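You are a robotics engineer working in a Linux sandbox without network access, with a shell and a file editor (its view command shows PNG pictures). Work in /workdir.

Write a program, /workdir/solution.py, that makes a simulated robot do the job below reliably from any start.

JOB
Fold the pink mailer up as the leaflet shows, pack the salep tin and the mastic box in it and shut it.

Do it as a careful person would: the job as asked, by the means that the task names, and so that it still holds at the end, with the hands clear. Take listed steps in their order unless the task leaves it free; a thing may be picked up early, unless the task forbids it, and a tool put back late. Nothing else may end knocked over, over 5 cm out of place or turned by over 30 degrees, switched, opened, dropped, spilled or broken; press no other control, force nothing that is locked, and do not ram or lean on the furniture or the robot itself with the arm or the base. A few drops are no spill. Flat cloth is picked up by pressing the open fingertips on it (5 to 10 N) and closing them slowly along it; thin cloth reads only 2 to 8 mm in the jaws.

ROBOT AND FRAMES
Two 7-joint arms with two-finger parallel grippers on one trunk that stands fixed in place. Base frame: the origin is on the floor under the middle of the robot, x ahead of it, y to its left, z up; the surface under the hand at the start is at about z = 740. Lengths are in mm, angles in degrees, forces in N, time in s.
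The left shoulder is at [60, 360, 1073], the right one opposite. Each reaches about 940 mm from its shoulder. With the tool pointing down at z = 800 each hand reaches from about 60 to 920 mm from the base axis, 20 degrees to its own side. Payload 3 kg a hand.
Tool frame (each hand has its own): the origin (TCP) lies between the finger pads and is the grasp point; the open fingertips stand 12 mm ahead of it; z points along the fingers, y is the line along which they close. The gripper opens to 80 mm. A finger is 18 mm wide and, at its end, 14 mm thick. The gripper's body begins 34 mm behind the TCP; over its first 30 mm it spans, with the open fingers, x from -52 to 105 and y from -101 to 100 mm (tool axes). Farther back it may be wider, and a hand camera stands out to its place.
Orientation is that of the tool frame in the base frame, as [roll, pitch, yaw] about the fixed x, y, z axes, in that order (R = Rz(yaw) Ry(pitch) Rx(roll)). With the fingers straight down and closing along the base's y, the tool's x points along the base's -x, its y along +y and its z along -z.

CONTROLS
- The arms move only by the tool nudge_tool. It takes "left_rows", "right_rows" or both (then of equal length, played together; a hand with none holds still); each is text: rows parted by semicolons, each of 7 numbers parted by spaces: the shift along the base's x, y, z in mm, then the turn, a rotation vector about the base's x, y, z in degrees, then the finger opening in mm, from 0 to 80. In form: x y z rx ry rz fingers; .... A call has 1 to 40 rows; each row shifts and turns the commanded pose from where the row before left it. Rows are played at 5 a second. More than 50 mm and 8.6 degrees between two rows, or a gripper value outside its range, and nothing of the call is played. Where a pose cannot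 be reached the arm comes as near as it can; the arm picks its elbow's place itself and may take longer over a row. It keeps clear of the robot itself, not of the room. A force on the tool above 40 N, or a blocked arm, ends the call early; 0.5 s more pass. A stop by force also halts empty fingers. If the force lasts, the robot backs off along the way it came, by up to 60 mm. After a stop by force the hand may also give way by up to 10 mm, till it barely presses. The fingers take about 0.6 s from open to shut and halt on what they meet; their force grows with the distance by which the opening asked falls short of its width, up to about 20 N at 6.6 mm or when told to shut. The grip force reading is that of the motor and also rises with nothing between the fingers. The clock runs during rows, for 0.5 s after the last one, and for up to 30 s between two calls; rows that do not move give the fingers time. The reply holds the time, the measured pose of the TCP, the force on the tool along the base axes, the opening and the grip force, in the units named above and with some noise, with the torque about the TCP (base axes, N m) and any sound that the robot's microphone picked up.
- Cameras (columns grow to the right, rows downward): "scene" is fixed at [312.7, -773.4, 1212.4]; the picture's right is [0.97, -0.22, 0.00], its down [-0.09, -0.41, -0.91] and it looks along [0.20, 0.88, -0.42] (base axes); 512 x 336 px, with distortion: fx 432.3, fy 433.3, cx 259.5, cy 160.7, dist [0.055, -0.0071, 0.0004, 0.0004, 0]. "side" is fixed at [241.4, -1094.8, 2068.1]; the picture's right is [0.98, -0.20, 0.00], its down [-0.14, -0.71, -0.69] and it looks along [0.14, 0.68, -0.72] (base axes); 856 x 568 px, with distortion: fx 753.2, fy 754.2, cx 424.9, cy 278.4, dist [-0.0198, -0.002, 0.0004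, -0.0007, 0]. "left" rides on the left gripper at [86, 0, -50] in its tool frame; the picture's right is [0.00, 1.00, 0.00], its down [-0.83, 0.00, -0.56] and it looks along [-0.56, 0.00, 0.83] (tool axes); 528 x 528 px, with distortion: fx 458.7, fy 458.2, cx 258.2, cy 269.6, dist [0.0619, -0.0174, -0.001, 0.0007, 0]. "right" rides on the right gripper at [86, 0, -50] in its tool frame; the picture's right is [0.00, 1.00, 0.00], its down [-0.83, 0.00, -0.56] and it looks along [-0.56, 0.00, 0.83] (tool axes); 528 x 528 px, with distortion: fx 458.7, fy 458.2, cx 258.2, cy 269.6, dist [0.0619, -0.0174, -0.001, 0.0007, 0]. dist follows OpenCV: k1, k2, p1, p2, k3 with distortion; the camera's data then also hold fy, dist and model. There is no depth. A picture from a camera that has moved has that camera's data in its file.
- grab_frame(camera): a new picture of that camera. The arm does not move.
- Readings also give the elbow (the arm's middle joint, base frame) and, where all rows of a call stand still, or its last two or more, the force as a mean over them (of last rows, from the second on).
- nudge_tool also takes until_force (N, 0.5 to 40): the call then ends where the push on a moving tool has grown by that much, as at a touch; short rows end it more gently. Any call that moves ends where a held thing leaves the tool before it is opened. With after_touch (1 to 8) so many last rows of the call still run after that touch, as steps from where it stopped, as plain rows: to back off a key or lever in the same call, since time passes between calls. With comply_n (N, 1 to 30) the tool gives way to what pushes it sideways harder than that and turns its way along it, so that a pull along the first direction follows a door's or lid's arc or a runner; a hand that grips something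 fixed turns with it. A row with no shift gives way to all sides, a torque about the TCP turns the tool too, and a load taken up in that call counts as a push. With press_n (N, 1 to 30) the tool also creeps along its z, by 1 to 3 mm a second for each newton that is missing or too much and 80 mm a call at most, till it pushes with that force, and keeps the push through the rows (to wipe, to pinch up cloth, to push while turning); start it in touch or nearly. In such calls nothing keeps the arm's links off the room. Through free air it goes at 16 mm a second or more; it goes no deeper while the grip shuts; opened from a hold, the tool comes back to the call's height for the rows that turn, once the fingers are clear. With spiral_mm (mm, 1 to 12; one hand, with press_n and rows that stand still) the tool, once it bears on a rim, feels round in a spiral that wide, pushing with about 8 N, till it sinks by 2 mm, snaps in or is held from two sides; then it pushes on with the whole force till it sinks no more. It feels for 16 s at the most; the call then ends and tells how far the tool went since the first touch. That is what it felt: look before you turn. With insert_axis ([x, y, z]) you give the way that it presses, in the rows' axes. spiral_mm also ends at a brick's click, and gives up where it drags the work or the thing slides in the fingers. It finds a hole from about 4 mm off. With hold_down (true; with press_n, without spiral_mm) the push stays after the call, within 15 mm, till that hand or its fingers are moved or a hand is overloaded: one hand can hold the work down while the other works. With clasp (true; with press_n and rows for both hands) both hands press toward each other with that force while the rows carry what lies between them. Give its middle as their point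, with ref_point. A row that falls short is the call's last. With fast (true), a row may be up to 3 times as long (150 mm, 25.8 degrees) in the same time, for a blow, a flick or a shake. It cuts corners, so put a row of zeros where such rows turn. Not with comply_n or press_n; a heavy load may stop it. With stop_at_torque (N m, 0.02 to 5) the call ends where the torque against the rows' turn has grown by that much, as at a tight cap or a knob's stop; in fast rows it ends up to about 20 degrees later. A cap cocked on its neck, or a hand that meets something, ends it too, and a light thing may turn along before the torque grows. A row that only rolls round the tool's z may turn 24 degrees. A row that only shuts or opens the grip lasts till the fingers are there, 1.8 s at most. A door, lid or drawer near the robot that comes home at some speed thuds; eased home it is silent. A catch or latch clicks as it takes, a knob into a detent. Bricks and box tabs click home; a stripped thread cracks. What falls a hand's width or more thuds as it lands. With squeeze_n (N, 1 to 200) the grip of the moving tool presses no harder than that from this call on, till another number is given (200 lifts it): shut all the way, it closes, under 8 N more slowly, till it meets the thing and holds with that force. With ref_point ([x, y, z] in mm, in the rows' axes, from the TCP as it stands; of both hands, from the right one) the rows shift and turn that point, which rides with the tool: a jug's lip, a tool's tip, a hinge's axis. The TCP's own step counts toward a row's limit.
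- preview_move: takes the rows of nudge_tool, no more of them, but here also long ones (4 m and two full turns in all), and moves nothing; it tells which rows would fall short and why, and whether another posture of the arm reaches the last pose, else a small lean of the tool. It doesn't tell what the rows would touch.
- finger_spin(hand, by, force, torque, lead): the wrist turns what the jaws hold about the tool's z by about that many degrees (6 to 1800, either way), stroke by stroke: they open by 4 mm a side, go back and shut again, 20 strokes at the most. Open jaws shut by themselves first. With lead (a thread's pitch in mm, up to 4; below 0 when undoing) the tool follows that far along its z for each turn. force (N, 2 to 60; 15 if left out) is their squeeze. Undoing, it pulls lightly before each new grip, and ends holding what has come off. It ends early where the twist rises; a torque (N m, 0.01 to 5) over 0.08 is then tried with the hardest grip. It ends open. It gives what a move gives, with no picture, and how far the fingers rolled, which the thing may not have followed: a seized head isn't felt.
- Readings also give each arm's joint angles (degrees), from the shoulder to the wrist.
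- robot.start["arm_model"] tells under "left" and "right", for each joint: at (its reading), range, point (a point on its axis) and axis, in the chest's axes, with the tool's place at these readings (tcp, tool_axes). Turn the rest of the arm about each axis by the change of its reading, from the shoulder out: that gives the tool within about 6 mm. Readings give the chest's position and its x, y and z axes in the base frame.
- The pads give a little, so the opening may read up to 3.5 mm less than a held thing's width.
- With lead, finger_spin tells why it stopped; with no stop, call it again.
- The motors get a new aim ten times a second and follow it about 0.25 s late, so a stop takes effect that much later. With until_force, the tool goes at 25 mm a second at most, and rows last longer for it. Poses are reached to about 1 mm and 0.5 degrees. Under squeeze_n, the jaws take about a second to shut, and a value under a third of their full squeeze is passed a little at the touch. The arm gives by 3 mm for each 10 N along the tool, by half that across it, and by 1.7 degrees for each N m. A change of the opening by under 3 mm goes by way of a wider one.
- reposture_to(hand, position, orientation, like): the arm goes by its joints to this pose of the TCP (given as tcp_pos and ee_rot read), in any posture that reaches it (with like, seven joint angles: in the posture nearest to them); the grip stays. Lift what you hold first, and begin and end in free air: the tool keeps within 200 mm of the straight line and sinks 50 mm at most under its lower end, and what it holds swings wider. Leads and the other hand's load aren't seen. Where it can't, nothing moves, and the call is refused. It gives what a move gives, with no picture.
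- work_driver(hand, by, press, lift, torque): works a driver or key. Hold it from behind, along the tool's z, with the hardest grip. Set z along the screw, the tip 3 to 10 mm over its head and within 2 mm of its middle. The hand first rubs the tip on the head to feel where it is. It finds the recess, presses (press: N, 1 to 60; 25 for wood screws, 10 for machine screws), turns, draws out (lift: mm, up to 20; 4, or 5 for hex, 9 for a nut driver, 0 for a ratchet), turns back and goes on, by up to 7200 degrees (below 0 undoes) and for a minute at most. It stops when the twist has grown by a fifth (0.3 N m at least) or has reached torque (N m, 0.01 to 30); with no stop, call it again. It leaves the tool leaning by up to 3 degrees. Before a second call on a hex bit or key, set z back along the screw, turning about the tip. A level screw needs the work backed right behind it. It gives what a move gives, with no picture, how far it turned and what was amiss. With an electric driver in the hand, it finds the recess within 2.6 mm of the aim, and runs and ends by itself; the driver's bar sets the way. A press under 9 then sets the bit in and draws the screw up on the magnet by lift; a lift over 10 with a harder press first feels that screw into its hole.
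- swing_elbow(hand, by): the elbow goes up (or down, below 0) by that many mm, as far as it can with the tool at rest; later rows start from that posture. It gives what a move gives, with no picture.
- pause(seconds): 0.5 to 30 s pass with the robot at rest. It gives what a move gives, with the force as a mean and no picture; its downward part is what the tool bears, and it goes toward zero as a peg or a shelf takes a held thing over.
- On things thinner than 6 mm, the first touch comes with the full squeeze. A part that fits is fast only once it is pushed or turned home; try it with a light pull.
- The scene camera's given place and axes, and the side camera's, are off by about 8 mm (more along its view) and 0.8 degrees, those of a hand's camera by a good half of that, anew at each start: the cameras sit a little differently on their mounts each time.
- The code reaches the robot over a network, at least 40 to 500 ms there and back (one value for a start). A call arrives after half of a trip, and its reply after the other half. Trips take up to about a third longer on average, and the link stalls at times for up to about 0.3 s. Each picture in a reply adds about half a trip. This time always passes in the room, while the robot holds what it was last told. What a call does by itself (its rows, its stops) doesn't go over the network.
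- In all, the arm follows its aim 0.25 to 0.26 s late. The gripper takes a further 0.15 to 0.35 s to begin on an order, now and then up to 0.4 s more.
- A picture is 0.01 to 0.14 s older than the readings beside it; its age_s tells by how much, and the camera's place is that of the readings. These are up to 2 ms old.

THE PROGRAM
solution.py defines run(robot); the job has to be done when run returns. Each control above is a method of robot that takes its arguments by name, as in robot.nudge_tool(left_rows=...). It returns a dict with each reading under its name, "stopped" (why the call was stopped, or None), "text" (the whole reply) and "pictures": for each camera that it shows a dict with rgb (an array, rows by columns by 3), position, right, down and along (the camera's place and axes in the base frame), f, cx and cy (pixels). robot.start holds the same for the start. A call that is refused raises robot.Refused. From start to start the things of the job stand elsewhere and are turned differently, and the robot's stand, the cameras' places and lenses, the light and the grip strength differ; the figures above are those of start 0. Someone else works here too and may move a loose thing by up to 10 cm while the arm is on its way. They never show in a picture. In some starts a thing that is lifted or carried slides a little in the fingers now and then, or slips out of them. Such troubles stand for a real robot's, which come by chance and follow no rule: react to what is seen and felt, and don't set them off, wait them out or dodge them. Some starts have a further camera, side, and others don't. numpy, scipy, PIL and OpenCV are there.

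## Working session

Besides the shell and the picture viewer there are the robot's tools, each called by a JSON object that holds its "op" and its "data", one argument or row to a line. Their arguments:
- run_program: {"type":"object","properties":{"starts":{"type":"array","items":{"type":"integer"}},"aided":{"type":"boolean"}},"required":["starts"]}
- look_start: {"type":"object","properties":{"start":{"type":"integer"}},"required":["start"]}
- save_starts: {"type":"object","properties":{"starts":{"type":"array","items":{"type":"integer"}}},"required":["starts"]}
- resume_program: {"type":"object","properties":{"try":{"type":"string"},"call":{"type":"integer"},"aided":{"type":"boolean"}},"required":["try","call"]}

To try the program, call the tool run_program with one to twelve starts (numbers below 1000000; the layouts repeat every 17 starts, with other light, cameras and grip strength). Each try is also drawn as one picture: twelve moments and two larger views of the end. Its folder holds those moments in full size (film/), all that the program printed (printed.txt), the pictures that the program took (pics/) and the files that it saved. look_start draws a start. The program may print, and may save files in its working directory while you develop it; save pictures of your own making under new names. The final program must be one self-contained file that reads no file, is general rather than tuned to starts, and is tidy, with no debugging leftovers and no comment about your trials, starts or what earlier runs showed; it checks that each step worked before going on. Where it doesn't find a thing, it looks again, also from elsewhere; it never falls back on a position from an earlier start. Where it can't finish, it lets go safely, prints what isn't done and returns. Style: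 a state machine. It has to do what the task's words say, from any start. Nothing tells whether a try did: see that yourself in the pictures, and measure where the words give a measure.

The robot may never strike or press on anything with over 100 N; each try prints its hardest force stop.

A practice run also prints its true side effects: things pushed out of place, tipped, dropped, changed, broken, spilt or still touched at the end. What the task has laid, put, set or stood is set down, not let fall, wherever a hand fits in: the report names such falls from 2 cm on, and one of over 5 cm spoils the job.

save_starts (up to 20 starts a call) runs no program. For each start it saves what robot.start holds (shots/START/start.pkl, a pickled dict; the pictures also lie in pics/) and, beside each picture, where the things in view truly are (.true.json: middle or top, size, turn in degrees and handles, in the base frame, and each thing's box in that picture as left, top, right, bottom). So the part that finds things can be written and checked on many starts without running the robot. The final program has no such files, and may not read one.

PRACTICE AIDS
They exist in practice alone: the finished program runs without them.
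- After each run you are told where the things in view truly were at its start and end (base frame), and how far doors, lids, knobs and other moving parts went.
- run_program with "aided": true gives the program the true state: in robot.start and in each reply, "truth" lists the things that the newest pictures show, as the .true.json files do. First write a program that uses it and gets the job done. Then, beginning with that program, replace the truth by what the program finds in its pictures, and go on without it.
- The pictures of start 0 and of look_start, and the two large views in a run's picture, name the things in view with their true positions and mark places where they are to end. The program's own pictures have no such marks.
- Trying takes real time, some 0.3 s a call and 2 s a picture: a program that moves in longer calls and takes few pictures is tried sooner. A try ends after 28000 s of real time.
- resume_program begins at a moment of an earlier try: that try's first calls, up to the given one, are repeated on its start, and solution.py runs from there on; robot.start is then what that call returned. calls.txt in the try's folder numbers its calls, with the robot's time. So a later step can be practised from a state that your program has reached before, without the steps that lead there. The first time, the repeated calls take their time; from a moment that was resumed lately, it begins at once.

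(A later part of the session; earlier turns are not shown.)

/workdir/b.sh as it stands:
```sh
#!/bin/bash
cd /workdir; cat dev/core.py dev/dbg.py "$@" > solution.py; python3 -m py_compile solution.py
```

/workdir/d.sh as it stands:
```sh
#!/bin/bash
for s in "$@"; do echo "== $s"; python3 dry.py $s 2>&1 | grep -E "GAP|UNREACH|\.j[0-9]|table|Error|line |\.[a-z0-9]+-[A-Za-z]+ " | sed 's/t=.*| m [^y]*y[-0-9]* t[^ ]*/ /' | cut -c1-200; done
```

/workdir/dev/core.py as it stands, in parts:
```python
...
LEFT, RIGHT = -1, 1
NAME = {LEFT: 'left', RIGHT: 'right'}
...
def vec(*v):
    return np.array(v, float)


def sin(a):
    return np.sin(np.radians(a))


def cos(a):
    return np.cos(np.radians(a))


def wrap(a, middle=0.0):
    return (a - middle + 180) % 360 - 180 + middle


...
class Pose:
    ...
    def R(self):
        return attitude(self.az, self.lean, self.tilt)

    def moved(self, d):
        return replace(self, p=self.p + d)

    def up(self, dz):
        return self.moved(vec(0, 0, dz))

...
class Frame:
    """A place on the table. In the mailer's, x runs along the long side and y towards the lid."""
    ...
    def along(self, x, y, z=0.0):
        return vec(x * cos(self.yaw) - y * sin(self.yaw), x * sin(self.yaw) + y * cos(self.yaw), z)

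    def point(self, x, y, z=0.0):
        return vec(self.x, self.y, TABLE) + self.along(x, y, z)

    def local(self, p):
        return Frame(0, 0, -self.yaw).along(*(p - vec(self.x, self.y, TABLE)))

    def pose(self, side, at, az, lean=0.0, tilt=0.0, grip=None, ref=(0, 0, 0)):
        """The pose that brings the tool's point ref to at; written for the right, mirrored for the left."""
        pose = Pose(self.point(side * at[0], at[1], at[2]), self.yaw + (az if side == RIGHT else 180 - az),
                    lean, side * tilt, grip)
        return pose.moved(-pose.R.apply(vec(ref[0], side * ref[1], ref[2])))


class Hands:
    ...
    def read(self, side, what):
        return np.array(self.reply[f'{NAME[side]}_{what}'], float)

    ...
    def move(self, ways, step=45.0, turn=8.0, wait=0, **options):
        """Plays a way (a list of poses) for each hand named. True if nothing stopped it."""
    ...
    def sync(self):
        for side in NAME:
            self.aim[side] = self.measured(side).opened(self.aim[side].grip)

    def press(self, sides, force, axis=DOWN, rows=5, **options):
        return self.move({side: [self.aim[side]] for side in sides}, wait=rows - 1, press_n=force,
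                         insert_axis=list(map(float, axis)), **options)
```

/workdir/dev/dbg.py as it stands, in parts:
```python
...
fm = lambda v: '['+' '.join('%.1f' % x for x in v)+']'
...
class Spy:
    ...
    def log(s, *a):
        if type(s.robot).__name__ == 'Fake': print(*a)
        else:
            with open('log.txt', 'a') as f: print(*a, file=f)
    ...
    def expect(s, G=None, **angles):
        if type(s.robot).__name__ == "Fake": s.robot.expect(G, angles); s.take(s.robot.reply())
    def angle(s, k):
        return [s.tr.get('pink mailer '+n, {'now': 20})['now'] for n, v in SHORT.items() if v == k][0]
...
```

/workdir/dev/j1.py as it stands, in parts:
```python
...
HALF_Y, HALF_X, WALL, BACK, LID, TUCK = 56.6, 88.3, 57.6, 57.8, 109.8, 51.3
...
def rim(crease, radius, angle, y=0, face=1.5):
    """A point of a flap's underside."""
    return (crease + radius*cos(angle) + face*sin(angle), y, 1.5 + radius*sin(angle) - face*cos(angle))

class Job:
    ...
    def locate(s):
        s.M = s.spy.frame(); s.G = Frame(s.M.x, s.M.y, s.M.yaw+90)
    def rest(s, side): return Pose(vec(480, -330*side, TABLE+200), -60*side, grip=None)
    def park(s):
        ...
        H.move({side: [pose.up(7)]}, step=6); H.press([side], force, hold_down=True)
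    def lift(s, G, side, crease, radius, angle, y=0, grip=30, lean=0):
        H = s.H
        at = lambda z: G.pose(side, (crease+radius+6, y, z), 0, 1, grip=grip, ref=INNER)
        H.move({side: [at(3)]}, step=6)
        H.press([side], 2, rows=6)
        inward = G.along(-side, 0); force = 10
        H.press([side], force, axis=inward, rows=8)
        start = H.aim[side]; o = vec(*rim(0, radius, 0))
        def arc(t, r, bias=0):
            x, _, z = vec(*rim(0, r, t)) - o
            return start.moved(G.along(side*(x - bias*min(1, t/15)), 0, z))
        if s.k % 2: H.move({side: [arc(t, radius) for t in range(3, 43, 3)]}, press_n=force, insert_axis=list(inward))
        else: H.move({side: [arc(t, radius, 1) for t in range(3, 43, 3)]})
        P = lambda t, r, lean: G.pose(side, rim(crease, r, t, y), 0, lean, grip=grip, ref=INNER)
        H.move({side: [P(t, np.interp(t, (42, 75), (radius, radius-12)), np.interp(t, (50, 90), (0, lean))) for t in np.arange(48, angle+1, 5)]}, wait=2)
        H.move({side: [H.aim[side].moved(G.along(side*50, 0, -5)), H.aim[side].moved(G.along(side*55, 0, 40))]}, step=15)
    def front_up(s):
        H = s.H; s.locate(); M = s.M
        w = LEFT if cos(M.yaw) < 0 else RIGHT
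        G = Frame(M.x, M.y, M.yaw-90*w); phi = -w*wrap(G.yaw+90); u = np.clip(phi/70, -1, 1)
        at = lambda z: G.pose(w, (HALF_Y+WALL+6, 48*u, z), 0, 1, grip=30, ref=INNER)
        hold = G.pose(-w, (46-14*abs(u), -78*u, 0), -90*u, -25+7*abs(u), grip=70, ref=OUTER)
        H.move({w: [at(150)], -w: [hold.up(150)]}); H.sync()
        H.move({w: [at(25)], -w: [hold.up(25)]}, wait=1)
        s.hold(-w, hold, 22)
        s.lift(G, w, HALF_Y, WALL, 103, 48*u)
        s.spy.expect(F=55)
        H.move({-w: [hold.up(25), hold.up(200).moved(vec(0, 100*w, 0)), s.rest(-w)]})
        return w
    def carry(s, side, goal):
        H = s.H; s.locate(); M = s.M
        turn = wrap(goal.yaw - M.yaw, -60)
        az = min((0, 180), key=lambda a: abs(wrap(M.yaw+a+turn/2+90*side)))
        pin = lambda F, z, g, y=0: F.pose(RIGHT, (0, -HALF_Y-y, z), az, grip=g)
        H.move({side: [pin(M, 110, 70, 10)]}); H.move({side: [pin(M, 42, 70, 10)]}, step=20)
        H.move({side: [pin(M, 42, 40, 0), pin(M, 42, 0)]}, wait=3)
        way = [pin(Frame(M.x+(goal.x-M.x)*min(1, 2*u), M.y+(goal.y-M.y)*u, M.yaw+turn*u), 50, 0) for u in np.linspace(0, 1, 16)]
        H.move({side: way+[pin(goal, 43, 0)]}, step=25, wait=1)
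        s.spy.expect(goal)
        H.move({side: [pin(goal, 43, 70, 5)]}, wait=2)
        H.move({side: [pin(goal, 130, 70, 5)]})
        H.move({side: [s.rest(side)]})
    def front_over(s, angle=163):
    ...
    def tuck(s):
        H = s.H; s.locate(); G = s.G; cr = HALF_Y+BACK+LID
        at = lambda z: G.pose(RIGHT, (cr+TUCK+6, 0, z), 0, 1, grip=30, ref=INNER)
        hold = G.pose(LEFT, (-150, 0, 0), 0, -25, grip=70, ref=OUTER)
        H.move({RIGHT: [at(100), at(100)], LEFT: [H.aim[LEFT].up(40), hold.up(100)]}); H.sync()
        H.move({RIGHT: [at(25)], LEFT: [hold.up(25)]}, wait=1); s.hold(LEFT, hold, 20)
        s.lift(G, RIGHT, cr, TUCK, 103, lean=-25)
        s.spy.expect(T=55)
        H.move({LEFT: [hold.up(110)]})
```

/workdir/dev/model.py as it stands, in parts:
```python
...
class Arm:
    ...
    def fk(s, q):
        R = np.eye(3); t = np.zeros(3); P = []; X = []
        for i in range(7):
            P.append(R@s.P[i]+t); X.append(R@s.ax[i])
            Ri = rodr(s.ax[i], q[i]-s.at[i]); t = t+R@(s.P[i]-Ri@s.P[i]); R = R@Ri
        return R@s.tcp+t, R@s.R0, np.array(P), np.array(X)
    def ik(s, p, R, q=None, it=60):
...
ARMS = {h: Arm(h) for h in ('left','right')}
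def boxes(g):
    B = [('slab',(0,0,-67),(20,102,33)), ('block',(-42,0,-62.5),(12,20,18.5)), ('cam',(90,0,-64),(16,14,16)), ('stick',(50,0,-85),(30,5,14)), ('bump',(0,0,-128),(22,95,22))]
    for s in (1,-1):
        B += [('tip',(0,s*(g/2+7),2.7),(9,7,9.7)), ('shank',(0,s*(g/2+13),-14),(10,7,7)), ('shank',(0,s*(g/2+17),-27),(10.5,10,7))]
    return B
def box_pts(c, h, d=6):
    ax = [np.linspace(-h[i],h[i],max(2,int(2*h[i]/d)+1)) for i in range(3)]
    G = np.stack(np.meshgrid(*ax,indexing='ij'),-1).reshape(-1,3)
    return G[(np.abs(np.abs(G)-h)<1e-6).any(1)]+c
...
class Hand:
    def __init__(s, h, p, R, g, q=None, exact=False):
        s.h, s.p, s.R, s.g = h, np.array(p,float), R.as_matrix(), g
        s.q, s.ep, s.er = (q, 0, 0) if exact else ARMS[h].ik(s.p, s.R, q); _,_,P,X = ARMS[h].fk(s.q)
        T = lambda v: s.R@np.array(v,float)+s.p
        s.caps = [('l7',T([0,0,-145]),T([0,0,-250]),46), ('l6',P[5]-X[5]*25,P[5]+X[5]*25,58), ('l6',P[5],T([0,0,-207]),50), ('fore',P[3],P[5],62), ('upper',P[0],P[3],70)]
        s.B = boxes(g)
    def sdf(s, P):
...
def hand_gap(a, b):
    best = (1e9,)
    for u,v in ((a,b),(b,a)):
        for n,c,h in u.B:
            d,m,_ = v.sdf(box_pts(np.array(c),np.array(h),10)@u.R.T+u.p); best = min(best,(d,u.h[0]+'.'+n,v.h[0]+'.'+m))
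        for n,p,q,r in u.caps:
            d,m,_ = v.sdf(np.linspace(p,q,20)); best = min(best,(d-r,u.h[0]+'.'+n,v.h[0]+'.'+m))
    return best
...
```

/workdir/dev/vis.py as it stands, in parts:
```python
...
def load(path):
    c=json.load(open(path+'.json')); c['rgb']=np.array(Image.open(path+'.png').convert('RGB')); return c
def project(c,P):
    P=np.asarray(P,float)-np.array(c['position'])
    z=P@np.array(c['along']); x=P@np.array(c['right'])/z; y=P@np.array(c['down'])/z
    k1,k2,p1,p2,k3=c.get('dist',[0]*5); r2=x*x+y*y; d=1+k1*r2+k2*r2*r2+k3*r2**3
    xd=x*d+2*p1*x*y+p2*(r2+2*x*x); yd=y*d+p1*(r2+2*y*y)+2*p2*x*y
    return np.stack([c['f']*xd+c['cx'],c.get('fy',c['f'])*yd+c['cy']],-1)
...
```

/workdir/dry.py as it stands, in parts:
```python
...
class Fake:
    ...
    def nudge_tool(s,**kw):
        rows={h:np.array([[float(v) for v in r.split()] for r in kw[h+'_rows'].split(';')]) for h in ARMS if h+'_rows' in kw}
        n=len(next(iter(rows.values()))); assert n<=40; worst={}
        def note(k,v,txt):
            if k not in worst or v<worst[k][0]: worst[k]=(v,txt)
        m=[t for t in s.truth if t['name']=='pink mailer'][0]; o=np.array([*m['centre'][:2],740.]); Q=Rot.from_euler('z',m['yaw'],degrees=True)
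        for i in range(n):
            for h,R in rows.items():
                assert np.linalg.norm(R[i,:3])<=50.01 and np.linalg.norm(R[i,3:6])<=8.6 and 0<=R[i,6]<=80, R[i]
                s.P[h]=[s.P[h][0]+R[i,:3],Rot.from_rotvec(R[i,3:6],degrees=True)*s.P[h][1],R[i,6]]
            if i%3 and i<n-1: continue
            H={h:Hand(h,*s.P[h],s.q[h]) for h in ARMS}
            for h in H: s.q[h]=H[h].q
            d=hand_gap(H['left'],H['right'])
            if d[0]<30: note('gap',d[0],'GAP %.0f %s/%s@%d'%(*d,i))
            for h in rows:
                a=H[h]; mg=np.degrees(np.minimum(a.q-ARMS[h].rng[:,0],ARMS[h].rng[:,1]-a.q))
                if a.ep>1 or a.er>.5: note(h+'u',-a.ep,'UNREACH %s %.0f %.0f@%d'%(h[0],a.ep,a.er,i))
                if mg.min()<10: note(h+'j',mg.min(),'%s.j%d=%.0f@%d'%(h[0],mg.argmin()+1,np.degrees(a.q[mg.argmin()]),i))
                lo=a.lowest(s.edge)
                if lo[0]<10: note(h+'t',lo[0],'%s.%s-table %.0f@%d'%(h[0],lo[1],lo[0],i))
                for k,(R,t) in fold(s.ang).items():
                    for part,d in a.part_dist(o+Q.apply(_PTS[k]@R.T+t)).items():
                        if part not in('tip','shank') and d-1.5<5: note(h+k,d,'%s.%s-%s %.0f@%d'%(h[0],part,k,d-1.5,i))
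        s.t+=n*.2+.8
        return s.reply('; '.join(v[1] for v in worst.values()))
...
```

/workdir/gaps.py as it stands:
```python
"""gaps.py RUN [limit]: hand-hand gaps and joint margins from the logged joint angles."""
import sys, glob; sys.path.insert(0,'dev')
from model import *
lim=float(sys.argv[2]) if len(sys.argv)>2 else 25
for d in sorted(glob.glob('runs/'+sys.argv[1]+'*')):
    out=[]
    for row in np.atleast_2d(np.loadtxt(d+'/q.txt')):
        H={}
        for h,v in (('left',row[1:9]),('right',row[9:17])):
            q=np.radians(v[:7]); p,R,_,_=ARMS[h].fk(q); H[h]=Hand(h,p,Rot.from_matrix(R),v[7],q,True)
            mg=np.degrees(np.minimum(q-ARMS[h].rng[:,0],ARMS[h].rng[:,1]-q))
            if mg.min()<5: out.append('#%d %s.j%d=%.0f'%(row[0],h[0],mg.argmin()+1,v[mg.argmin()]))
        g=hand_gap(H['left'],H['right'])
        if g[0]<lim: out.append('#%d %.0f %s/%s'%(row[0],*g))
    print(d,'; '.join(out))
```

View /workdir/runs/028_start12/film/04_32s.png

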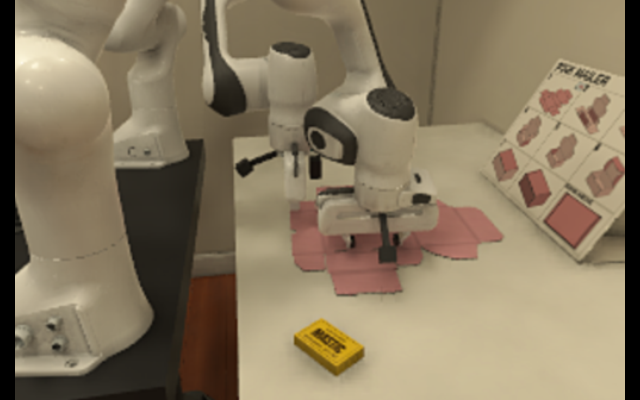

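```bash
cd /workdir; python3 - <<'EOF'
s=open('dev/model.py').read()
old=s[s.index("        s.caps = [("):s.index("        s.B = boxes(g)")]
new="""        f = X[4]*np.sign(X[4]@(P[5]-P[3])); W = P[4]+f*(f@(P[5]-P[4])); a = X[5]*HUB
        s.caps = [('l7',T([0,0,-145]),T([0,0,-235]),45), ('l6',W-a*5,W+a*25,46), ('l6',W,T([0,0,-207]),44), ('hub',W+a*75,W+a*85,48), ('fore',W+a*88,W+a*75-f*190,34), ('fore',W+a*20-f*230,W-f*370,56), ('upper',P[0],P[3],65)]
"""
s=s.replace(old,new).replace("def boxes(g):","HUB = 1\ndef boxes(g):").replace("('bump',(0,0,-128),(22,95,22))","('bump',(0,-45,-128),(22,50,22))")
open('dev/model.py','w').write(s)
EOF
cat > t8.py <<'EOF'
import sys; sys.path.insert(0,'dev')
from model import *; import vis
ims=[]
for n,cam in ((0,'side'),(0,'scene')):
    st=pickle.load(open('shots/%d/start.pkl'%n,'rb')); c=vis.load('shots/%d/pics/000_%s'%(n,cam)); im=c['rgb'].copy(); k=1 if cam=='side' else 1.69
    im=cv2.resize(im,None,fx=k,fy=k)
    for h in ARMS:
        q=np.radians(st[h+'_joint angles']); p,R,_,_=ARMS[h].fk(q); H=Hand(h,p,Rot.from_matrix(R),80,q,True)
        u=np.random.RandomState(0).randn(300,3); u/=np.linalg.norm(u,axis=1)[:,None]
        for nme,a,b,r in H.caps[:-1]: cv2.polylines(im,[cv2.convexHull((vis.project(c,np.vstack([a+u*r,b+u*r]))*k).astype(np.int32))],True,(255,0,0) if nme in('hub','fore') else (0,0,255))
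        for nme,cc,hh in H.B: cv2.polylines(im,[cv2.convexHull((vis.project(c,box_pts(np.array(cc),np.array(hh),500)@H.R.T+H.p)*k).astype(np.int32))],True,(0,200,0))
    ims.append(im[:330,80:700] if cam=='side' else im[:330,100:720])
cv2.imwrite('pics/a.png',np.hstack(ims)[...,::-1])
EOF
python3 t8.py
```

```text
(no output)
```

View /workdir/pics/a.png

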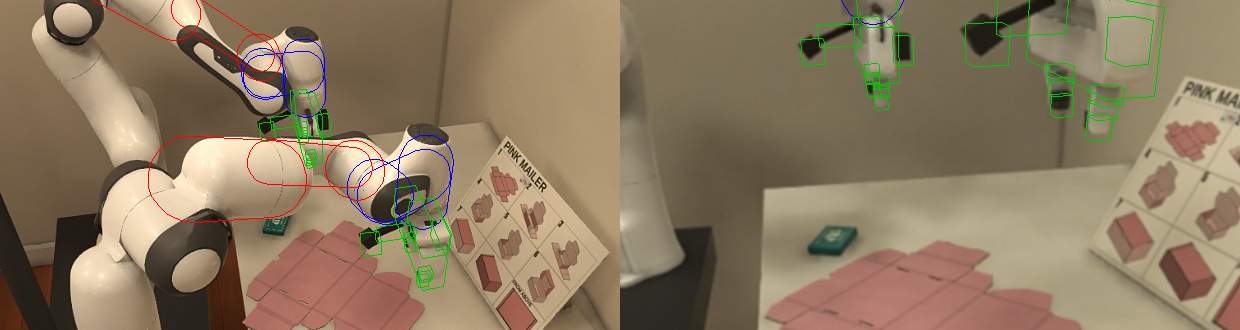

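```bash
cd /workdir; python3 - <<'EOF'
s=open('dev/model.py').read()
s=s.replace("a = X[5]*HUB","a = X[5]*(1 if h == 'right' else -1)").replace("HUB = 1\n","").replace("T([0,0,-235]),45","T([0,0,-250]),45")
open('dev/model.py','w').write(s)
s=open('dev/j1.py').read()
old=s[s.index("        if s.k % 2: H.move"):s.index("        P = lambda t, r, lean: G.pose(side, rim(crease, r, t, y)")]
new="""        if s.k % 2: H.move({side: [start]*8+[arc(t, radius) for t in range(3, 43, 3)]}, press_n=force, insert_axis=list(inward))
        else:
            H.move({side: [arc(0, radius).moved(inward*2)]}, wait=1)
            for t in range(0, 42, 9): H.move({side: [arc(t+d, radius).moved(inward*2) for d in (3, 6, 9)]})
"""
s=s.replace(old,new)
s=s.replace("        s.spy.expect(F=55)\n","        s.spy.expect(F=55)\n        if s.spy.angle('F') < 30: raise SystemExit\n")
open('dev/j1.py','w').write(s)
EOF
cat > dev/x1.py <<'EOF'
def run(robot):
    J = Job(robot)
    try:
        J.park(); w = J.front_up(); J.carry(w, Frame(J.cx, 50, 180)); J.front_over(); J.tuck()
    except SystemExit: pass
EOF
python3 gaps.py 028 | cut -c1-700; ./b.sh dev/j1.py dev/x1.py; ./d.sh 0 2 3 4 5 7 9 11 12 13 16 | grep -v j4
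```

```text
runs/028_start0 #7 l.j4=172; #15 21 l.slab/r.slab; #16 l.j4=170; #17 l.j4=170; #29 5 l.l6/r.hub; #32 9 l.hub/r.hub; #33 11 r.hub/l.l6; #34 9 l.l6/r.hub; #35 l.j5=159; #35 6 l.l6/r.hub; #36 l.j5=164; #36 10 l.l6/r.hub; #37 l.j5=164; #37 10 l.l6/r.hub; #38 l.j5=163; #38 10 r.hub/l.l6; #39 l.j5=163; #39 7 l.l6/r.hub; #40 l.j5=163; #41 l.j5=163; #42 l.j5=159
runs/028_start12 #14 16 r.l6/l.bump; #15 -9 l.bump/r.l6; #16 18 r.l6/l.bump; #29 21 r.block/l.block; #32 2 l.l7/r.fore; #33 19 l.l7/r.fore; #42 -5 l.l7/r.fore
runs/028_start8 #14 24 l.hub/r.hub; #15 8 l.hub/r.hub; #25 -4 r.slab/l.slab; #26 -6 l.slab/r.slab; #27 -8 l.slab/r.slab; #28 -4 l.slab/r.slab; #29 2 r.slab/l.stick; #30 4 r.slab/l.stick; #31 -1 l.cam/r.slab; #32 -2 l.cam/r.slab; #33 -4 l.cam/r.slab; #34 -4 l.cam/r.slab; #35 -4 l.cam/r.slab; #36 -3 l.cam/r.slab; #37 -3 l.cam/r.slab; #38 -3 l.cam/r.slab; #39 l.j7=115; #39 10 l.cam/r.slab; #40 l.j7=115; #41 -1 l.cam/r.slab; #42 -3 l.cam/r.slab; #43 -3 l.cam/r.slab
== 0
== 2
#8 lift:231   GAP 22 l.hub/r.hub@21
#9 lift:236   GAP -17 l.hub/r.hub@13
#10 lift:237   GAP -9 l.hub/r.hub@0
== 3
#15 hold:219   GAP 25 l.bump/r.hub@2
#16 hold:219   GAP 25 l.bump/r.hub@4
#17 lift:223   GAP 30 l.bump/r.hub@0
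#20 lift:231   GAP 6 l.bump/r.hub@21
#21 lift:236   GAP -5 r.hub/l.bump@9
#22 lift:237   GAP -10 l.bump/r.hub@6
== 4
#21 lift:236   GAP -4 l.hub/r.hub@13
#22 lift:237   GAP 7 l.hub/r.hub@0
== 5
#23 lift:234   GAP 24 l.bump/r.hub@2
#24 lift:234   GAP 16 l.bump/r.hub@2
#25 lift:234   GAP 8 r.hub/l.bump@2
#26 lift:236   GAP -7 r.hub/l.bump@9
#27 lift:237   GAP -5 l.bump/r.hub@6
== 7
#20 lift:236   GAP 8 l.hub/r.hub@12
#21 lift:237   GAP 14 l.hub/r.hub@0
== 9
#15 lift:236   GAP 19 r.slab/l.slab@12
#16 lift:237   GAP 23 r.slab/l.slab@0
== 11
#14 lift:231   GAP 26 l.hub/r.l7@21
#15 lift:236   GAP -22 l.hub/r.l7@13
#16 lift:237   GAP -12 l.hub/r.l7@0
== 12
#18 lift:234   GAP 29 r.l6/l.bump@2
#19 lift:234   GAP 23 l.bump/r.l6@2
#20 lift:236   GAP -6 l.bump/r.l6@12
#21 lift:237   GAP -0 l.bump/r.l6@0
== 13
#14 lift:231   GAP 27 l.bump/r.hub@21
#15 lift:236   GAP 20 l.slab/r.slab@3
#16 lift:237   GAP 20 l.slab/r.slab@0
== 16
#15 hold:219   GAP 20 l.bump/r.hub@2
#16 hold:219   GAP 20 l.bump/r.hub@4
#17 lift:223   GAP 24 l.bump/r.hub@0
#20 lift:231   GAP 0 l.bump/r.hub@21
#21 lift:236   GAP -8 r.hub/l.bump@9
#22 lift:237   GAP -16 l.bump/r.hub@6
```

```bash
cd /workdir; cat > t9.py <<'EOF'
import sys,glob; sys.path.insert(0,'dev')
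from model import *
np.set_printoptions(precision=0,suppress=True,linewidth=200)
for d in sorted(glob.glob('runs/028*')):
    Q=np.loadtxt(d+'/q.txt')
    for row in Q[5::9]:
        for h,v in (('left',row[1:9]),('right',row[9:17])):
            q=np.radians(v[:7]); p,R,P,_=ARMS[h].fk(q); q2,_,_=ARMS[h].ik(p,R,q); P2=ARMS[h].fk(q2)[2]
            print(d[-3:],int(row[0]),h[0],p,v[:7],np.degrees(q2)[[0,2,4]],'elbow',P2[3]-P[3])
print(np.degrees(ARMS['left'].rng).T)
EOF
python3 t9.py
```

```text
rt0 6 l [480. 330. 941.] [  16.   -9.  -12.  151.   -3.   39. -113.] [ 4. -0. -0.] elbow [ -1. -10.   0.]
rt0 6 r [ 480. -348.  880.] [   4.   -0.   -2.  153.   -0.   28. -178.] [ 2. -1. -0.] elbow [-0.  0.  0.]
rt0 15 l [405. 218. 798.] [ 10.  11.  10. 160. -11.  10. -15.] [16.  5. -6.] elbow [-3. -8.  0.]
rt0 15 r [414. 100. 758.] [ 36.  38.  18. 128.  24.  -3. -53.] [33. 18.  2.] elbow [ 12. -12.  -2.]
rt0 24 l [481. 333. 937.] [ -10.   -9.   14.  151.    4.   38. -119.] [2. 1. 1.] elbow [ 1. 11.  0.]
rt0 24 r [ 478. -330.  932.] [  -1.   -8.    5.  152.    2.   37. -117.] [3. 2. 1.] elbow [ 0. -3.  0.]
rt0 33 l [517.  59. 816.] [  16.   32.   25.  117.  130.  -10. -144.] [ 36.   6. 102.] elbow [-42. -38.  16.]
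rt0 33 r [625. -55. 775.] [ 20.  42.   9. 104. -13.  34. -97.] [24.  5. -8.] elbow [-5. 11.  1.]
rt0 42 l [518.  59. 851.] [  12.   30.   24.  112.  159.  -15. -176.] [  4.  39. 121.] elbow [ 3. 14.  1.]
rt0 42 r [624. -51. 827.] [  -6.   46.   34.   98.   -2.   52. -112.] [17.  7. 23.] elbow [-27.  72.  19.]
t12 6 l [479. 348. 879.] [   0.   -0.    1.  153.   -0.   27. -178.] [ 1.  1. -0.] elbow [0. 0. 0.]
t12 6 r [ 480. -330.  939.] [  20.   -9.  -17.  151.   -4.   38. -113.] [ 4. -0. -0.] elbow [-1. 15.  0.]
t12 15 l [412. -98. 798.] [ 34.  32.  17. 120. -18.  30.  60.] [ 42.   9. -10.] elbow [-18. -15.   3.]
t12 15 r [ 492. -225.  756.] [  24.   26.   -4.  140.   70.   19. -132.] [12.  7. 63.] elbow [  8. -25.   0.]
t12 24 l [483. 329. 940.] [ -55.  -17.   62.  150.   23.   41. -133.] [3. 2. 0.] elbow [ 6. 83. 11.]
t12 24 r [ 480. -330.  932.] [  18.   -8.  -14.  151.   -3.   37. -114.] [ 4. -0.  0.] elbow [-1. 11.  0.]
t12 33 l [ 606. -160.  819.] [-89. -73. 120.  86.  62.  38.  15.] [-80.  90. 100.] elbow [-34.  -5. -99.]
t12 33 r [ 756. -174.  838.] [  22.   46.   -8.   85.    8.   48. -164.] [15.  0. -1.] elbow [  6. -21.   1.]
t12 42 l [ 603. -163.  850.] [-101.  -55.  140.   91.   26.   28.   32.] [-80.  87.  99.] elbow [ -80.  -43. -176.]
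t12 42 r [ 749. -172.  827.] [  14.   71.   -3.   38.   10.   95. -164.] [13.  1.  7.] elbow [ 1. -2.  0.]
rt8 6 l [479. 328. 939.] [  13.   -9.   -9.  151.   -2.   38. -114.] [ 4. -0. -0.] elbow [-1. -8.  0.]
rt8 6 r [ 581. -352.  876.] [ -24.   15.   24.  133.  -11.   34. -172.] [-0.  1. -0.] elbow [-0. 32.  2.]
rt8 15 l [641.  27. 757.] [  20.   46.    8.  102.   37.   28. -100.] [20.  8. 37.] elbow [ 0.  1. -0.]
rt8 15 r [640. -69. 798.] [  6.  42.  22. 103. -24.  40. -59.] [22.  5. -6.] elbow [-21.  46.   9.]
rt8 24 l [480. 327. 926.] [   7.   -7.   -2.  151.   -0.   36. -115.] [ 5. -0.  0.] elbow [-0. -2.  0.]
rt8 24 r [ 480. -333.  944.] [   3.  -10.    1.  151.    0.   39. -117.] [3. 1. 0.] elbow [ 0. -0.  0.]
rt8 33 l [627.  50. 842.] [ 39.  33.  -9. 112. -15.  28. 104.] [ 29.   0. -25.] elbow [13. 22.  1.]
rt8 33 r [593. -80. 814.] [ 36.  30.  -8. 125.  -8.  10.  72.] [ 28.  -1. -21.] elbow [ 11. -20.   0.]
rt8 42 l [626.  55. 793.] [ 30.  38.  -2. 111. -22.  23. 113.] [ 29.  -1. -23.] elbow [ 2.  4. -0.]
rt8 42 r [591. -79. 803.] [ 38.  32. -10. 123.  -7.  15.  74.] [ 28.  -1. -22.] elbow [ 15. -26.   1.]
[[-164.  -99. -164.    6. -164.  -33. -209.]
 [ 164.   99.  164.  174.  164.  179.  119.]]
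```

```bash
cd /workdir; cat > t10.py <<'EOF'
import sys; sys.path.insert(0,'dev')
from model import *; from core import *
INNER, OUTER = (-9, 0, 12.4), (9, 0, 12.4)
L=[(422,156,-135),(657,-51,-161),(635,32,173),(558,-9,-119),(564,6,-46),(547,-9,-127),(534,-22,150),(586,116,-126),(636,-12,10),(505,-98,-55),(575,128,-163),(477,75,-31),(462,-149,-94),(570,213,-97),(600,-2,30),(599,77,180),(585,81,-91)]
def rim(crease, radius, angle, y=0, face=1.5): return (crease + radius*cos(angle) + face*sin(angle), y, 1.5 + radius*sin(angle) - face*cos(angle))
def ev(wy,b,a0,a1,hl,wl,wt,span=70,azs=90):
    out=[]
    for i,(x,y,yaw) in enumerate(L):
        be=np.degrees(np.arctan2(y,x)); w=LEFT if cos(yaw-be)<0 else RIGHT
        G=Frame(x,y,yaw-90*w); phi=-w*wrap(G.yaw-be+90); u=np.clip(phi/span,-1,1)
        hp=G.pose(-w,(a0+(a1-a0)*abs(u),-b*u,3),-azs*u,hl,grip=70,ref=OUTER); A=Hand(NAME[-w],hp.p,hp.R,70); q=None; best=(999,); bad=''
        for t in (0,25,60,103):
            k=min(1,t/25); P=G.pose(w,rim(56.6,57.6 if t<40 else 46,t,wy*u),0,wl*k*(1-.6*abs(u)),-wt*u*np.clip((t-25)/40,0,1),grip=30,ref=INNER)
            B=Hand(NAME[w],P.p,P.R,30,q); q=B.q; best=min(best,hand_gap(A,B)+(t,))
            if B.ep>1 or A.ep>1: bad='U'
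            if np.degrees(q[5])<-15: bad+='j6'
        out.append('%d%s u%.1f %.0f %s/%s@%d%s'%(i,NAME[w][0],u,*best,bad))
    print(' | '.join(out)); print()
for p in eval(sys.argv[1]): print(p); ev(*p)
EOF
python3 t10.py "[(48,78,46,32,-28,-25,20),(48,78,46,32,-28,-25,-20),(30,70,46,32,-28,-25,20,90,60)]"
```

```text
(48, 78, 46, 32, -28, -25, 20)
0l u0.4 55 l.block/r.block@103Uj6j6j6 | 1l u0.3 12 l.hub/r.hub@103 | 2l u-0.1 16 l.hub/r.hub@103 | 3l u0.9 43 r.slab/l.slab@0 | 4r u0.7 18 l.hub/r.hub@103 | 5l u0.8 50 r.slab/l.slab@0 | 6l u-0.4 11 l.hub/r.hub@103 | 7l u0.6 8 r.hub/l.hub@103 | 8r u-0.2 16 l.hub/r.hub@103 | 9r u0.6 56 r.slab/l.hub@103j6 | 10l u0.1 11 l.hub/r.hub@103 | 11r u0.6 41 r.hub/l.l6@103 | 12r u1.0 39 l.slab/r.slab@0j6j6 | 13l u0.9 43 r.slab/l.slab@0 | 14r u-0.4 19 l.hub/r.hub@103 | 15l u-0.1 10 l.hub/r.hub@103 | 16l u1.0 39 r.slab/l.slab@0

(48, 78, 46, 32, -28, -25, -20)
0l u0.4 45 l.block/r.block@103Uj6j6j6 | 1l u0.3 31 l.hub/r.hub@103 | 2l u-0.1 20 l.hub/r.hub@103 | 3l u0.9 10 l.slab/r.slab@103 | 4r u0.7 18 r.slab/l.slab@103 | 5l u0.8 13 l.slab/r.slab@103 | 6l u-0.4 -2 l.hub/r.hub@103 | 7l u0.6 21 l.slab/r.slab@103 | 8r u-0.2 20 l.hub/r.hub@103 | 9r u0.6 20 r.slab/l.slab@103j6 | 10l u0.1 7 l.hub/r.hub@103 | 11r u0.6 24 r.slab/l.slab@103 | 12r u1.0 -13 l.hub/r.l7@103 | 13l u0.9 8 r.hub/l.l7@103 | 14r u-0.4 8 l.hub/r.hub@103 | 15l u-0.1 15 l.hub/r.hub@103 | 16l u1.0 -15 r.hub/l.l7@103

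(30, 70, 46, 32, -28, -25, 20, 90, 60)
0l u0.3 52 l.block/r.block@103Uj6j6j6 | 1l u0.3 27 l.hub/r.hub@103 | 2l u-0.1 14 l.hub/r.hub@103 | 3l u0.7 54 l.bump/r.hub@103 | 4r u0.5 45 l.hub/r.hub@103 | 5l u0.6 58 l.bump/r.hub@103 | 6l u-0.3 52 l.block/r.block@103 | 7l u0.5 54 l.block/r.block@103 | 8r u-0.1 13 l.hub/r.hub@103 | 9r u0.5 55 r.block/l.block@103j6 | 10l u0.0 10 l.hub/r.hub@103 | 11r u0.4 53 r.block/l.block@103 | 12r u0.8 58 r.slab/l.hub@103j6j6 | 13l u0.7 53 r.hub/l.bump@103 | 14r u-0.3 1 l.hub/r.hub@103 | 15l u-0.1 11 l.hub/r.hub@103 | 16l u0.9 51 r.hub/l.bump@103
```

```bash
cd /workdir; head -c 900 runs/028_start8/calls.txt; echo; awk '{printf "%s | %s %s %s %s %s | %s %s %s %s %s\n",$1,$2,$3,$4,$5,$6,$10,$11,$12,$13,$14}' runs/028_start8/q.txt | sed -n 1,26p
```

```text
1 4.0 s nudge_tool
2 5.3 s nudge_tool
3 7.3 s nudge_tool
4 11.1 s nudge_tool
5 12.7 s nudge_tool
6 13.9 s nudge_tool
7 16.7 s nudge_tool
8 18.1 s nudge_tool
9 19.3 s nudge_tool
10 20.9 s nudge_tool
11 22.3 s nudge_tool
12 24.1 s nudge_tool
13 26.3 s nudge_tool
14 29.7 s nudge_tool
15 33.6 s nudge_tool
16 35.8 s nudge_tool
17 39.0 s nudge_tool
18 42.0 s nudge_tool
19 43.4 s nudge_tool
20 45.2 s nudge_tool
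21 52.4 s nudge_tool
22 53.6 s nudge_tool
23 54.6 s nudge_tool
24 58.2 s nudge_tool
25 62.8 s nudge_tool
26 63.9 s nudge_tool
27 66.0 s nudge_tool
28 67.6 s nudge_tool
29 70.2 s nudge_tool
30 71.8 s nudge_tool
31 73.7 s nudge_tool
32 74.7 s nudge_tool
33 76.0 s nudge_tool
34 77.3 s nudge_tool
35 78.5 s nudge_tool
36 80.1 s nudge_tool
37 81.5 s nudge_tool
38 83.3 s nudge_tool
39 85.5 s nudge_tool
40 88.9 s nudge_tool
41 90.1 s nudge_tool
42 90.9 s nudge_tool
43 92.0 s nudge_tool

1 | 12.8 -9.2 -8.7 151.0 -2.4 | 9.6 24.3 4.4 136.4 -5.4
2 | 12.8 -9.2 -8.7 151.0 -2.4 | 10.2 28.9 3.6 135.1 -6.3
3 | 12.8 -9.2 -8.7 151.0 -2.4 | 10.2 29.0 3.6 135.0 -6.3
4 | 12.8 -9.2 -8.7 151.0 -2.4 | -15.6 31.9 13.7 129.9 -21.3
5 | 12.8 -9.2 -8.7 151.0 -2.4 | -15.7 32.0 13.8 129.9 -21.4
6 | 12.8 -9.2 -8.7 151.0 -2.4 | -23.6 15.0 23.8 133.2 -10.8
7 | 21.6 29.2 5.1 106.9 32.2 | 7.0 26.9 14.6 108.4 -10.5
8 | 21.2 42.9 7.2 103.4 36.8 | 10.7 40.7 9.9 106.6 -13.6
9 | 20.8 45.2 7.8 102.4 37.1 | 10.7 40.6 9.9 106.6 -13.6
10 | 20.5 46.5 8.2 101.6 37.1 | 10.7 40.7 9.9 106.6 -13.6
11 | 20.5 46.5 8.2 101.6 37.1 | 11.1 43.3 9.4 105.6 -14.2
12 | 20.5 46.5 8.2 101.5 37.0 | 11.1 43.9 9.3 105.4 -14.3
13 | 20.5 46.5 8.1 101.5 37.0 | 12.0 44.1 9.1 105.0 -14.5
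14 | 20.4 46.5 8.2 101.5 37.0 | 12.2 39.7 10.6 106.0 -13.6
15 | 20.4 46.5 8.2 101.5 37.0 | 5.9 42.5 22.1 102.7 -23.7
16 | 20.4 46.5 8.2 101.5 36.9 | -0.7 35.8 23.9 107.7 -21.2
17 | 6.8 -7.2 -2.4 151.5 -0.3 | -0.7 35.8 23.9 107.6 -21.2
18 | 6.8 -7.1 -2.4 151.4 -0.4 | -9.4 43.0 39.6 101.7 -36.0
19 | 6.8 -7.1 -2.4 151.4 -0.5 | -5.9 49.8 34.9 99.9 -40.2
20 | 6.8 -7.1 -2.4 151.4 -0.4 | -5.1 50.2 35.0 99.1 -40.0
21 | 6.8 -7.1 -2.4 151.4 -0.4 | 39.4 48.5 2.8 89.9 -2.8
22 | 6.8 -7.1 -2.4 151.4 -0.4 | 39.8 49.1 2.8 88.8 -2.8
23 | 6.8 -7.1 -2.4 151.3 -0.4 | 39.4 39.5 3.2 91.1 -2.4
24 | 6.8 -7.1 -2.4 151.4 -0.4 | 2.8 -9.7 0.9 150.9 0.5
25 | 40.1 21.4 -11.8 127.3 -3.6 | 28.8 15.5 -3.4 133.5 -12.4
26 | 42.4 24.3 -14.3 125.1 -2.4 | 32.3 18.5 -7.1 131.8 -13.8
```

```bash
cd /workdir; python3 - <<'EOF'
s=open('dev/j1.py').read()
old=s[s.index("    def lift(s"):s.index("    def carry(s")]
new='''    def lift(s, G, side, crease, radius, angle, y=0, lean=-25, tilt=0):
        H = s.H
        def P(t, r=radius, bias=0):
            return G.pose(side, rim(crease-bias, r, t, y), 0, np.interp(t, (3, 27), (1, lean)), tilt*np.clip((t-35)/40, 0, 1), grip=30, ref=INNER)
        inward = G.along(-side, 0); force = 10
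        H.move({side: [P(0, bias=-6).up(3)]}, step=6)
        H.press([side], 2, rows=6)
        H.press([side], 5, axis=inward, rows=8)
        off = H.aim[side].p - P(0).p; s.spy.log('off', fm(G.local(G.point(0, 0)+off)))
        if s.k % 2: H.move({side: [P(t).moved(off) for t in [0]*6+list(range(3, 31, 3))]}, press_n=force, insert_axis=list(inward))
        else:
            H.move({side: [P(0, bias=1.5).moved(off)]}, wait=1)
            for t in range(0, 27, 9): H.move({side: [P(t+d, bias=1.5).moved(off) for d in (3, 6, 9)]})
        H.move({side: [P(t, np.interp(t, (30, 70), (radius-2, radius-13))).moved(off) for t in np.arange(angle, 33, -5)[::-1]]}, wait=2)
        H.move({side: [H.aim[side].moved(G.along(side*50, 0, -5)), H.aim[side].moved(G.along(side*55, 0, 40))]}, step=15)
    def front_up(s):
        H = s.H; s.locate(); M = s.M; bearing = np.degrees(np.arctan2(M.y, M.x))
        w = LEFT if cos(M.yaw-bearing) < 0 else RIGHT
        G = Frame(M.x, M.y, M.yaw-90*w); u = np.clip(-w*wrap(G.yaw-bearing+90)/90, -1, 1)
        at = lambda z: G.pose(w, (HALF_Y+WALL+6, 30*u, z), 0, 1, grip=30, ref=INNER)
        hold = G.pose(-w, (46-14*abs(u), -70*u, 0), -60*u, -28, grip=70, ref=OUTER)
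        room = np.clip((np.hypot(at(0).p[0]-60, at(0).p[1]+360*w)-320)/100, 0, 1)
        H.move({w: [at(150)], -w: [hold.up(150)]}); H.sync()
        H.move({w: [at(25)], -w: [hold.up(25)]}, wait=1)
        s.hold(-w, hold, 22)
        s.lift(G, w, HALF_Y, WALL, 103, 30*u, -25*(1-.6*abs(u))*room, -20*u*room)
        s.spy.expect(F=55)
        if s.spy.angle('F') < 30: raise SystemExit
        H.move({-w: [hold.up(25), hold.up(200).moved(vec(0, 100*w, 0)), s.rest(-w)]})
        return w
'''
s=s.replace(old,new).replace("s.lift(G, RIGHT, cr, TUCK, 103, lean=-25)","s.lift(G, RIGHT, cr, TUCK, 103)")
open('dev/j1.py','w').write(s)
s=open('dry.py').read()
s=s.replace("if d[0]<30:","if d[0]<(0 if 'hub' in d[1]+d[2] else 30):").replace("mg.min()<10","mg.min()<5")
open('dry.py','w').write(s)
EOF
./b.sh dev/j1.py dev/x1.py; ./d.sh 0 9 12 14 16; python3 -c "
import pickle
print([(i,int(round(pickle.load(open('shots/%d/start.pkl'%i,'rb'))['pictures']['scene']['f']*10))%2) for i in range(17)])"
```

```text
== 0
#7 front_up:242   l.j4=174@11
#8 front_up:243   UNREACH l 1 0@0; l.j4=174@0
#11 lift:225   l.j4=171@0
#12 lift:226   l.j4=169@5
#13 lift:227   l.j4=169@7
#14 lift:229   l.j4=171@15
#15 lift:233   l.j4=170@0
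#16 lift:234   l.j4=173@7
== 9
== 12
== 14
== 16
[(0, 1), (1, 1), (2, 1), (3, 1), (4, 1), (5, 0), (6, 1), (7, 0), (8, 1), (9, 1), (10, 1), (11, 1), (12, 0), (13, 1), (14, 1), (15, 1), (16, 1)]
```

{"op": "run_program", "data": {
  "starts": [12,8],
  "aided": true
}}

```text
start 12: the program ran to its end; ended at 38 s after 19 calls; force stops 1, the hardest at 40 N; side effects: parcel is still touched; parcel back is still touched; parcel left side is still touched; picture: runs/029_start12/film.png
truly, at the start (base frame, mm): pink mailer middle [462.0, -149.0, 741.0], turned -94.0 degrees; salep tin middle [428.0, 313.0, 748.0], turned -166.0 degrees; pink mailer inside top [466.0, -149.0, 743.0], turned -94.0 degrees; mastic box middle [364.0, -468.0, 748.0], turned -57.0 degrees; pink mailer right wall top middle [452.0, -298.0, 741.0], turned to 0.0 degrees (shut 90.0, open 0.0); pink mailer right inner wall middle [450.0, -330.0, 741.0], turned to 0.0 degrees (shut 90.0, open 0.0); pink mailer right outer wall middle [454.0, -266.0, 741.0], turned to -0.0 degrees (shut 90.0, open 0.0); pink mailer right front ear middle [371.0, -253.0, 741.0], turned to -0.0 degrees (shut 90.0, open 0.0); pink mailer right back ear middle [539.0, -264.0, 741.0], turned to 0.0 degrees (shut 90.0, open 0.0); pink mailer front wall middle [377.0, -143.0, 741.0], turned to 0.0 degrees (shut 90.0, open 0.0); pink mailer back wall middle [548.0, -154.0, 741.0], turned to -0.0 degrees (shut 90.0, open 0.0); pink mailer right lid wing middle [626.0, -258.0, 741.0], turned to 0.0 degrees (shut 90.0, open 0.0); pink mailer lid middle [631.0, -160.0, 741.0], turned to -0.0 degrees (shut 90.0, open 0.0); pink mailer left lid wing middle [639.0, -62.0, 741.0], turned to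 0.0 degrees (shut 90.0, open 0.0); pink mailer left front ear middle [386.0, -33.0, 741.0], turned to -0.0 degrees (shut 90.0, open 0.0); pink mailer left back ear middle [554.0, -45.0, 741.0], turned to 0.0 degrees (shut 90.0, open 0.0)
truly, at the end (base frame, mm): pink mailer middle [463.0, -150.0, 741.0], turned -94.0 degrees; salep tin middle [479.0, 350.0, 748.0], turned -180.0 degrees; pink mailer inside top [467.0, -150.0, 743.0], turned -94.0 degrees; mastic box middle [364.0, -468.0, 748.0], turned -57.0 degrees; pink mailer left outer wall middle [471.0, -32.0, 742.0], turned to 0.0 degrees (shut 90.0, open 0.0); pink mailer left back ear middle [555.0, -45.0, 742.0], turned to 0.0 degrees (shut 90.0, open 0.0); pink mailer back wall middle [549.0, -155.0, 741.0], turned to -0.0 degrees (shut 90.0, open 0.0); pink mailer left wall top middle [473.0, 0.0, 742.0], turned to -0.0 degrees (shut 90.0, open 0.0); pink mailer front wall middle [378.0, -144.0, 742.0], turned to 0.3 degrees (shut 90.0, open 0.0); pink mailer left front ear middle [387.0, -34.0, 742.0], turned to 0.0 degrees (shut 90.0, open 0.0); pink mailer left inner wall middle [475.0, 32.0, 742.0], turned to -0.0 degrees (shut 90.0, open 0.0); pink mailer right front ear middle [372.0, -254.0, 742.0], turned to -0.0 degrees (shut 90.0, open 0.0); pink mailer left lid wing middle [640.0, -63.0, 742.0], turned to 0.0 degrees (shut 90.0, open 0.0); pink mailer lid middle [633.0, -161.0, 742.0], turned to 0.0 degrees (shut 90.0, open 0.0); pink mailer right outer wall middle [456.0, -267.0, 742.0], turned to 0.0 degrees (shut 90.0, open 0.0); pink mailer right back ear middle [540.0, -265.0, 742.0], turned to 0.0 degrees (shut 90.0, open 0.0)
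truly, parts that move: pink mailer right wall top turns from 90 (shut) to 0 (open) degrees: 0 at the start, 0 to 0 on the way, -0 at the end; pink mailer right inner wall turns from 90 (shut) to 0 (open) degrees: 0 at the start, 0 to 0 on the way, 0 at the end; pink mailer right outer wall turns from 90 (shut) to 0 (open) degrees: -0 at the start, -0 to -0 on the way, 0 at the end; pink mailer right front ear turns from 90 (shut) to 0 (open) degrees: -0 at the start, -0 to -0 on the way, -0 at the end; pink mailer right back ear turns from 90 (shut) to 0 (open) degrees: 0 at the start, 0 to 0 on the way, 0 at the end; pink mailer front wall turns from 90 (shut) to 0 (open) degrees: 0 at the start, 0 to 0.3 on the way, 0.3 at the end; pink mailer back wall turns from 90 (shut) to 0 (open) degrees: -0 at the start, -0 to -0 on the way, -0 at the end; pink mailer right lid wing turns from 90 (shut) to 0 (open) degrees: 0 at the start, 0 to 0 on the way, 0 at the end

start 8: the program ran to its end; ended at 35 s after 16 calls; force stops 1, the hardest at 40 N; side effects: parcel is still touched; picture: runs/029_start8/film.png
truly, at the start (base frame, mm): pink mailer middle [636.0, -12.0, 741.0], turned 10.0 degrees; salep tin middle [531.0, 414.0, 748.0], turned -121.0 degrees; pink mailer inside top [635.0, -8.0, 743.0], turned 10.0 degrees; mastic box middle [541.0, -232.0, 748.0], turned -79.0 degrees; pink mailer tuck flap middle [591.0, 234.0, 741.0], turned to -0.0 degrees (shut 90.0, open 0.0); pink mailer left lid wing middle [509.0, 138.0, 741.0], turned to 0.0 degrees (shut 90.0, open 0.0); pink mailer left front ear middle [543.0, -114.0, 741.0], turned to -0.0 degrees (shut 90.0, open 0.0); pink mailer lid middle [605.0, 155.0, 741.0], turned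 to -0.0 degrees (shut 90.0, open 0.0); pink mailer front wall middle [651.0, -96.0, 741.0], turned to 0.0 degrees (shut 90.0, open 0.0); pink mailer right lid wing middle [702.0, 174.0, 741.0], turned to 0.0 degrees (shut 90.0, open 0.0); pink mailer left outer wall middle [520.0, -33.0, 741.0], turned to -0.0 degrees (shut 90.0, open 0.0); pink mailer left wall top middle [489.0, -39.0, 741.0], turned to 0.0 degrees (shut 90.0, open 0.0); pink mailer left inner wall middle [457.0, -45.0, 741.0], turned to 0.0 degrees (shut 90.0, open 0.0); pink mailer left back ear middle [513.0, 51.0, 741.0], turned to 0.0 degrees (shut 90.0, open 0.0); pink mailer back wall middle [621.0, 73.0, 741.0], turned to -0.0 degrees (shut 90.0, open 0.0); pink mailer right front ear middle [759.0, -75.0, 741.0], turned to -0.0 degrees (shut 90.0, open 0.0)
truly, at the end (base frame, mm): pink mailer middle [637.0, -10.0, 741.0], turned 10.0 degrees; salep tin middle [531.0, 414.0, 748.0], turned -121.0 degrees; pink mailer inside top [636.0, -6.0, 743.0], turned 10.0 degrees; mastic box middle [580.0, -351.0, 748.0], turned 0.0 degrees; pink mailer back wall middle [622.0, 74.0, 741.0], turned to 0.0 degrees (shut 90.0, open 0.0); pink mailer front wall middle [652.0, -94.0, 742.0], turned to 0.1 degrees (shut 90.0, open 0.0); pink mailer right back ear middle [730.0, 92.0, 742.0], turned to 0.0 degrees (shut 90.0, open 0.0); pink mailer right outer wall middle [752.0, 11.0, 742.0], turned to 0.1 degrees (shut 90.0, open 0.0); pink mailer left back ear middle [514.0, 53.0, 742.0], turned to 0.0 degrees (shut 90.0, open 0.0); pink mailer lid middle [607.0, 157.0, 742.0], turned to -0.0 degrees (shut 90.0, open 0.0); pink mailer left outer wall middle [521.0, -31.0, 742.0], turned to 0.0 degrees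 (shut 90.0, open 0.0); pink mailer left front ear middle [544.0, -113.0, 742.0], turned to -0.0 degrees (shut 90.0, open 0.0); pink mailer right wall top middle [784.0, 16.0, 742.0], turned to -0.0 degrees (shut 90.0, open 0.0); pink mailer right front ear middle [760.0, -74.0, 742.0], turned to 0.0 degrees (shut 90.0, open 0.0); pink mailer right lid wing middle [703.0, 175.0, 742.0], turned to 0.0 degrees (shut 90.0, open 0.0); pink mailer left wall top middle [489.0, -37.0, 742.0], turned to -0.0 degrees (shut 90.0, open 0.0)
truly, parts that move: pink mailer tuck flap turns from 90 (shut) to 0 (open) degrees: -0 at the start, -0 to -0 on the way, -0 at the end; pink mailer left lid wing turns from 90 (shut) to 0 (open) degrees: 0 at the start, 0 to 0 on the way, 0 at the end; pink mailer left front ear turns from 90 (shut) to 0 (open) degrees: -0 at the start, -0 to -0 on the way, -0 at the end; pink mailer lid turns from 90 (shut) to 0 (open) degrees: -0 at the start, -0 to -0 on the way, -0 at the end; pink mailer front wall turns from 90 (shut) to 0 (open) degrees: 0 at the start, 0 to 0.1 on the way, 0.1 at the end; pink mailer right lid wing turns from 90 (shut) to 0 (open) degrees: 0 at the start, 0 to 0 on the way, 0 at the end; pink mailer left outer wall turns from 90 (shut) to 0 (open) degrees: -0 at the start, -0 to -0 on the way, 0 at the end; pink mailer left wall top turns from 90 (shut) to 0 (open) degrees: 0 at the start, 0 to 0 on the way, -0 at the end
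```

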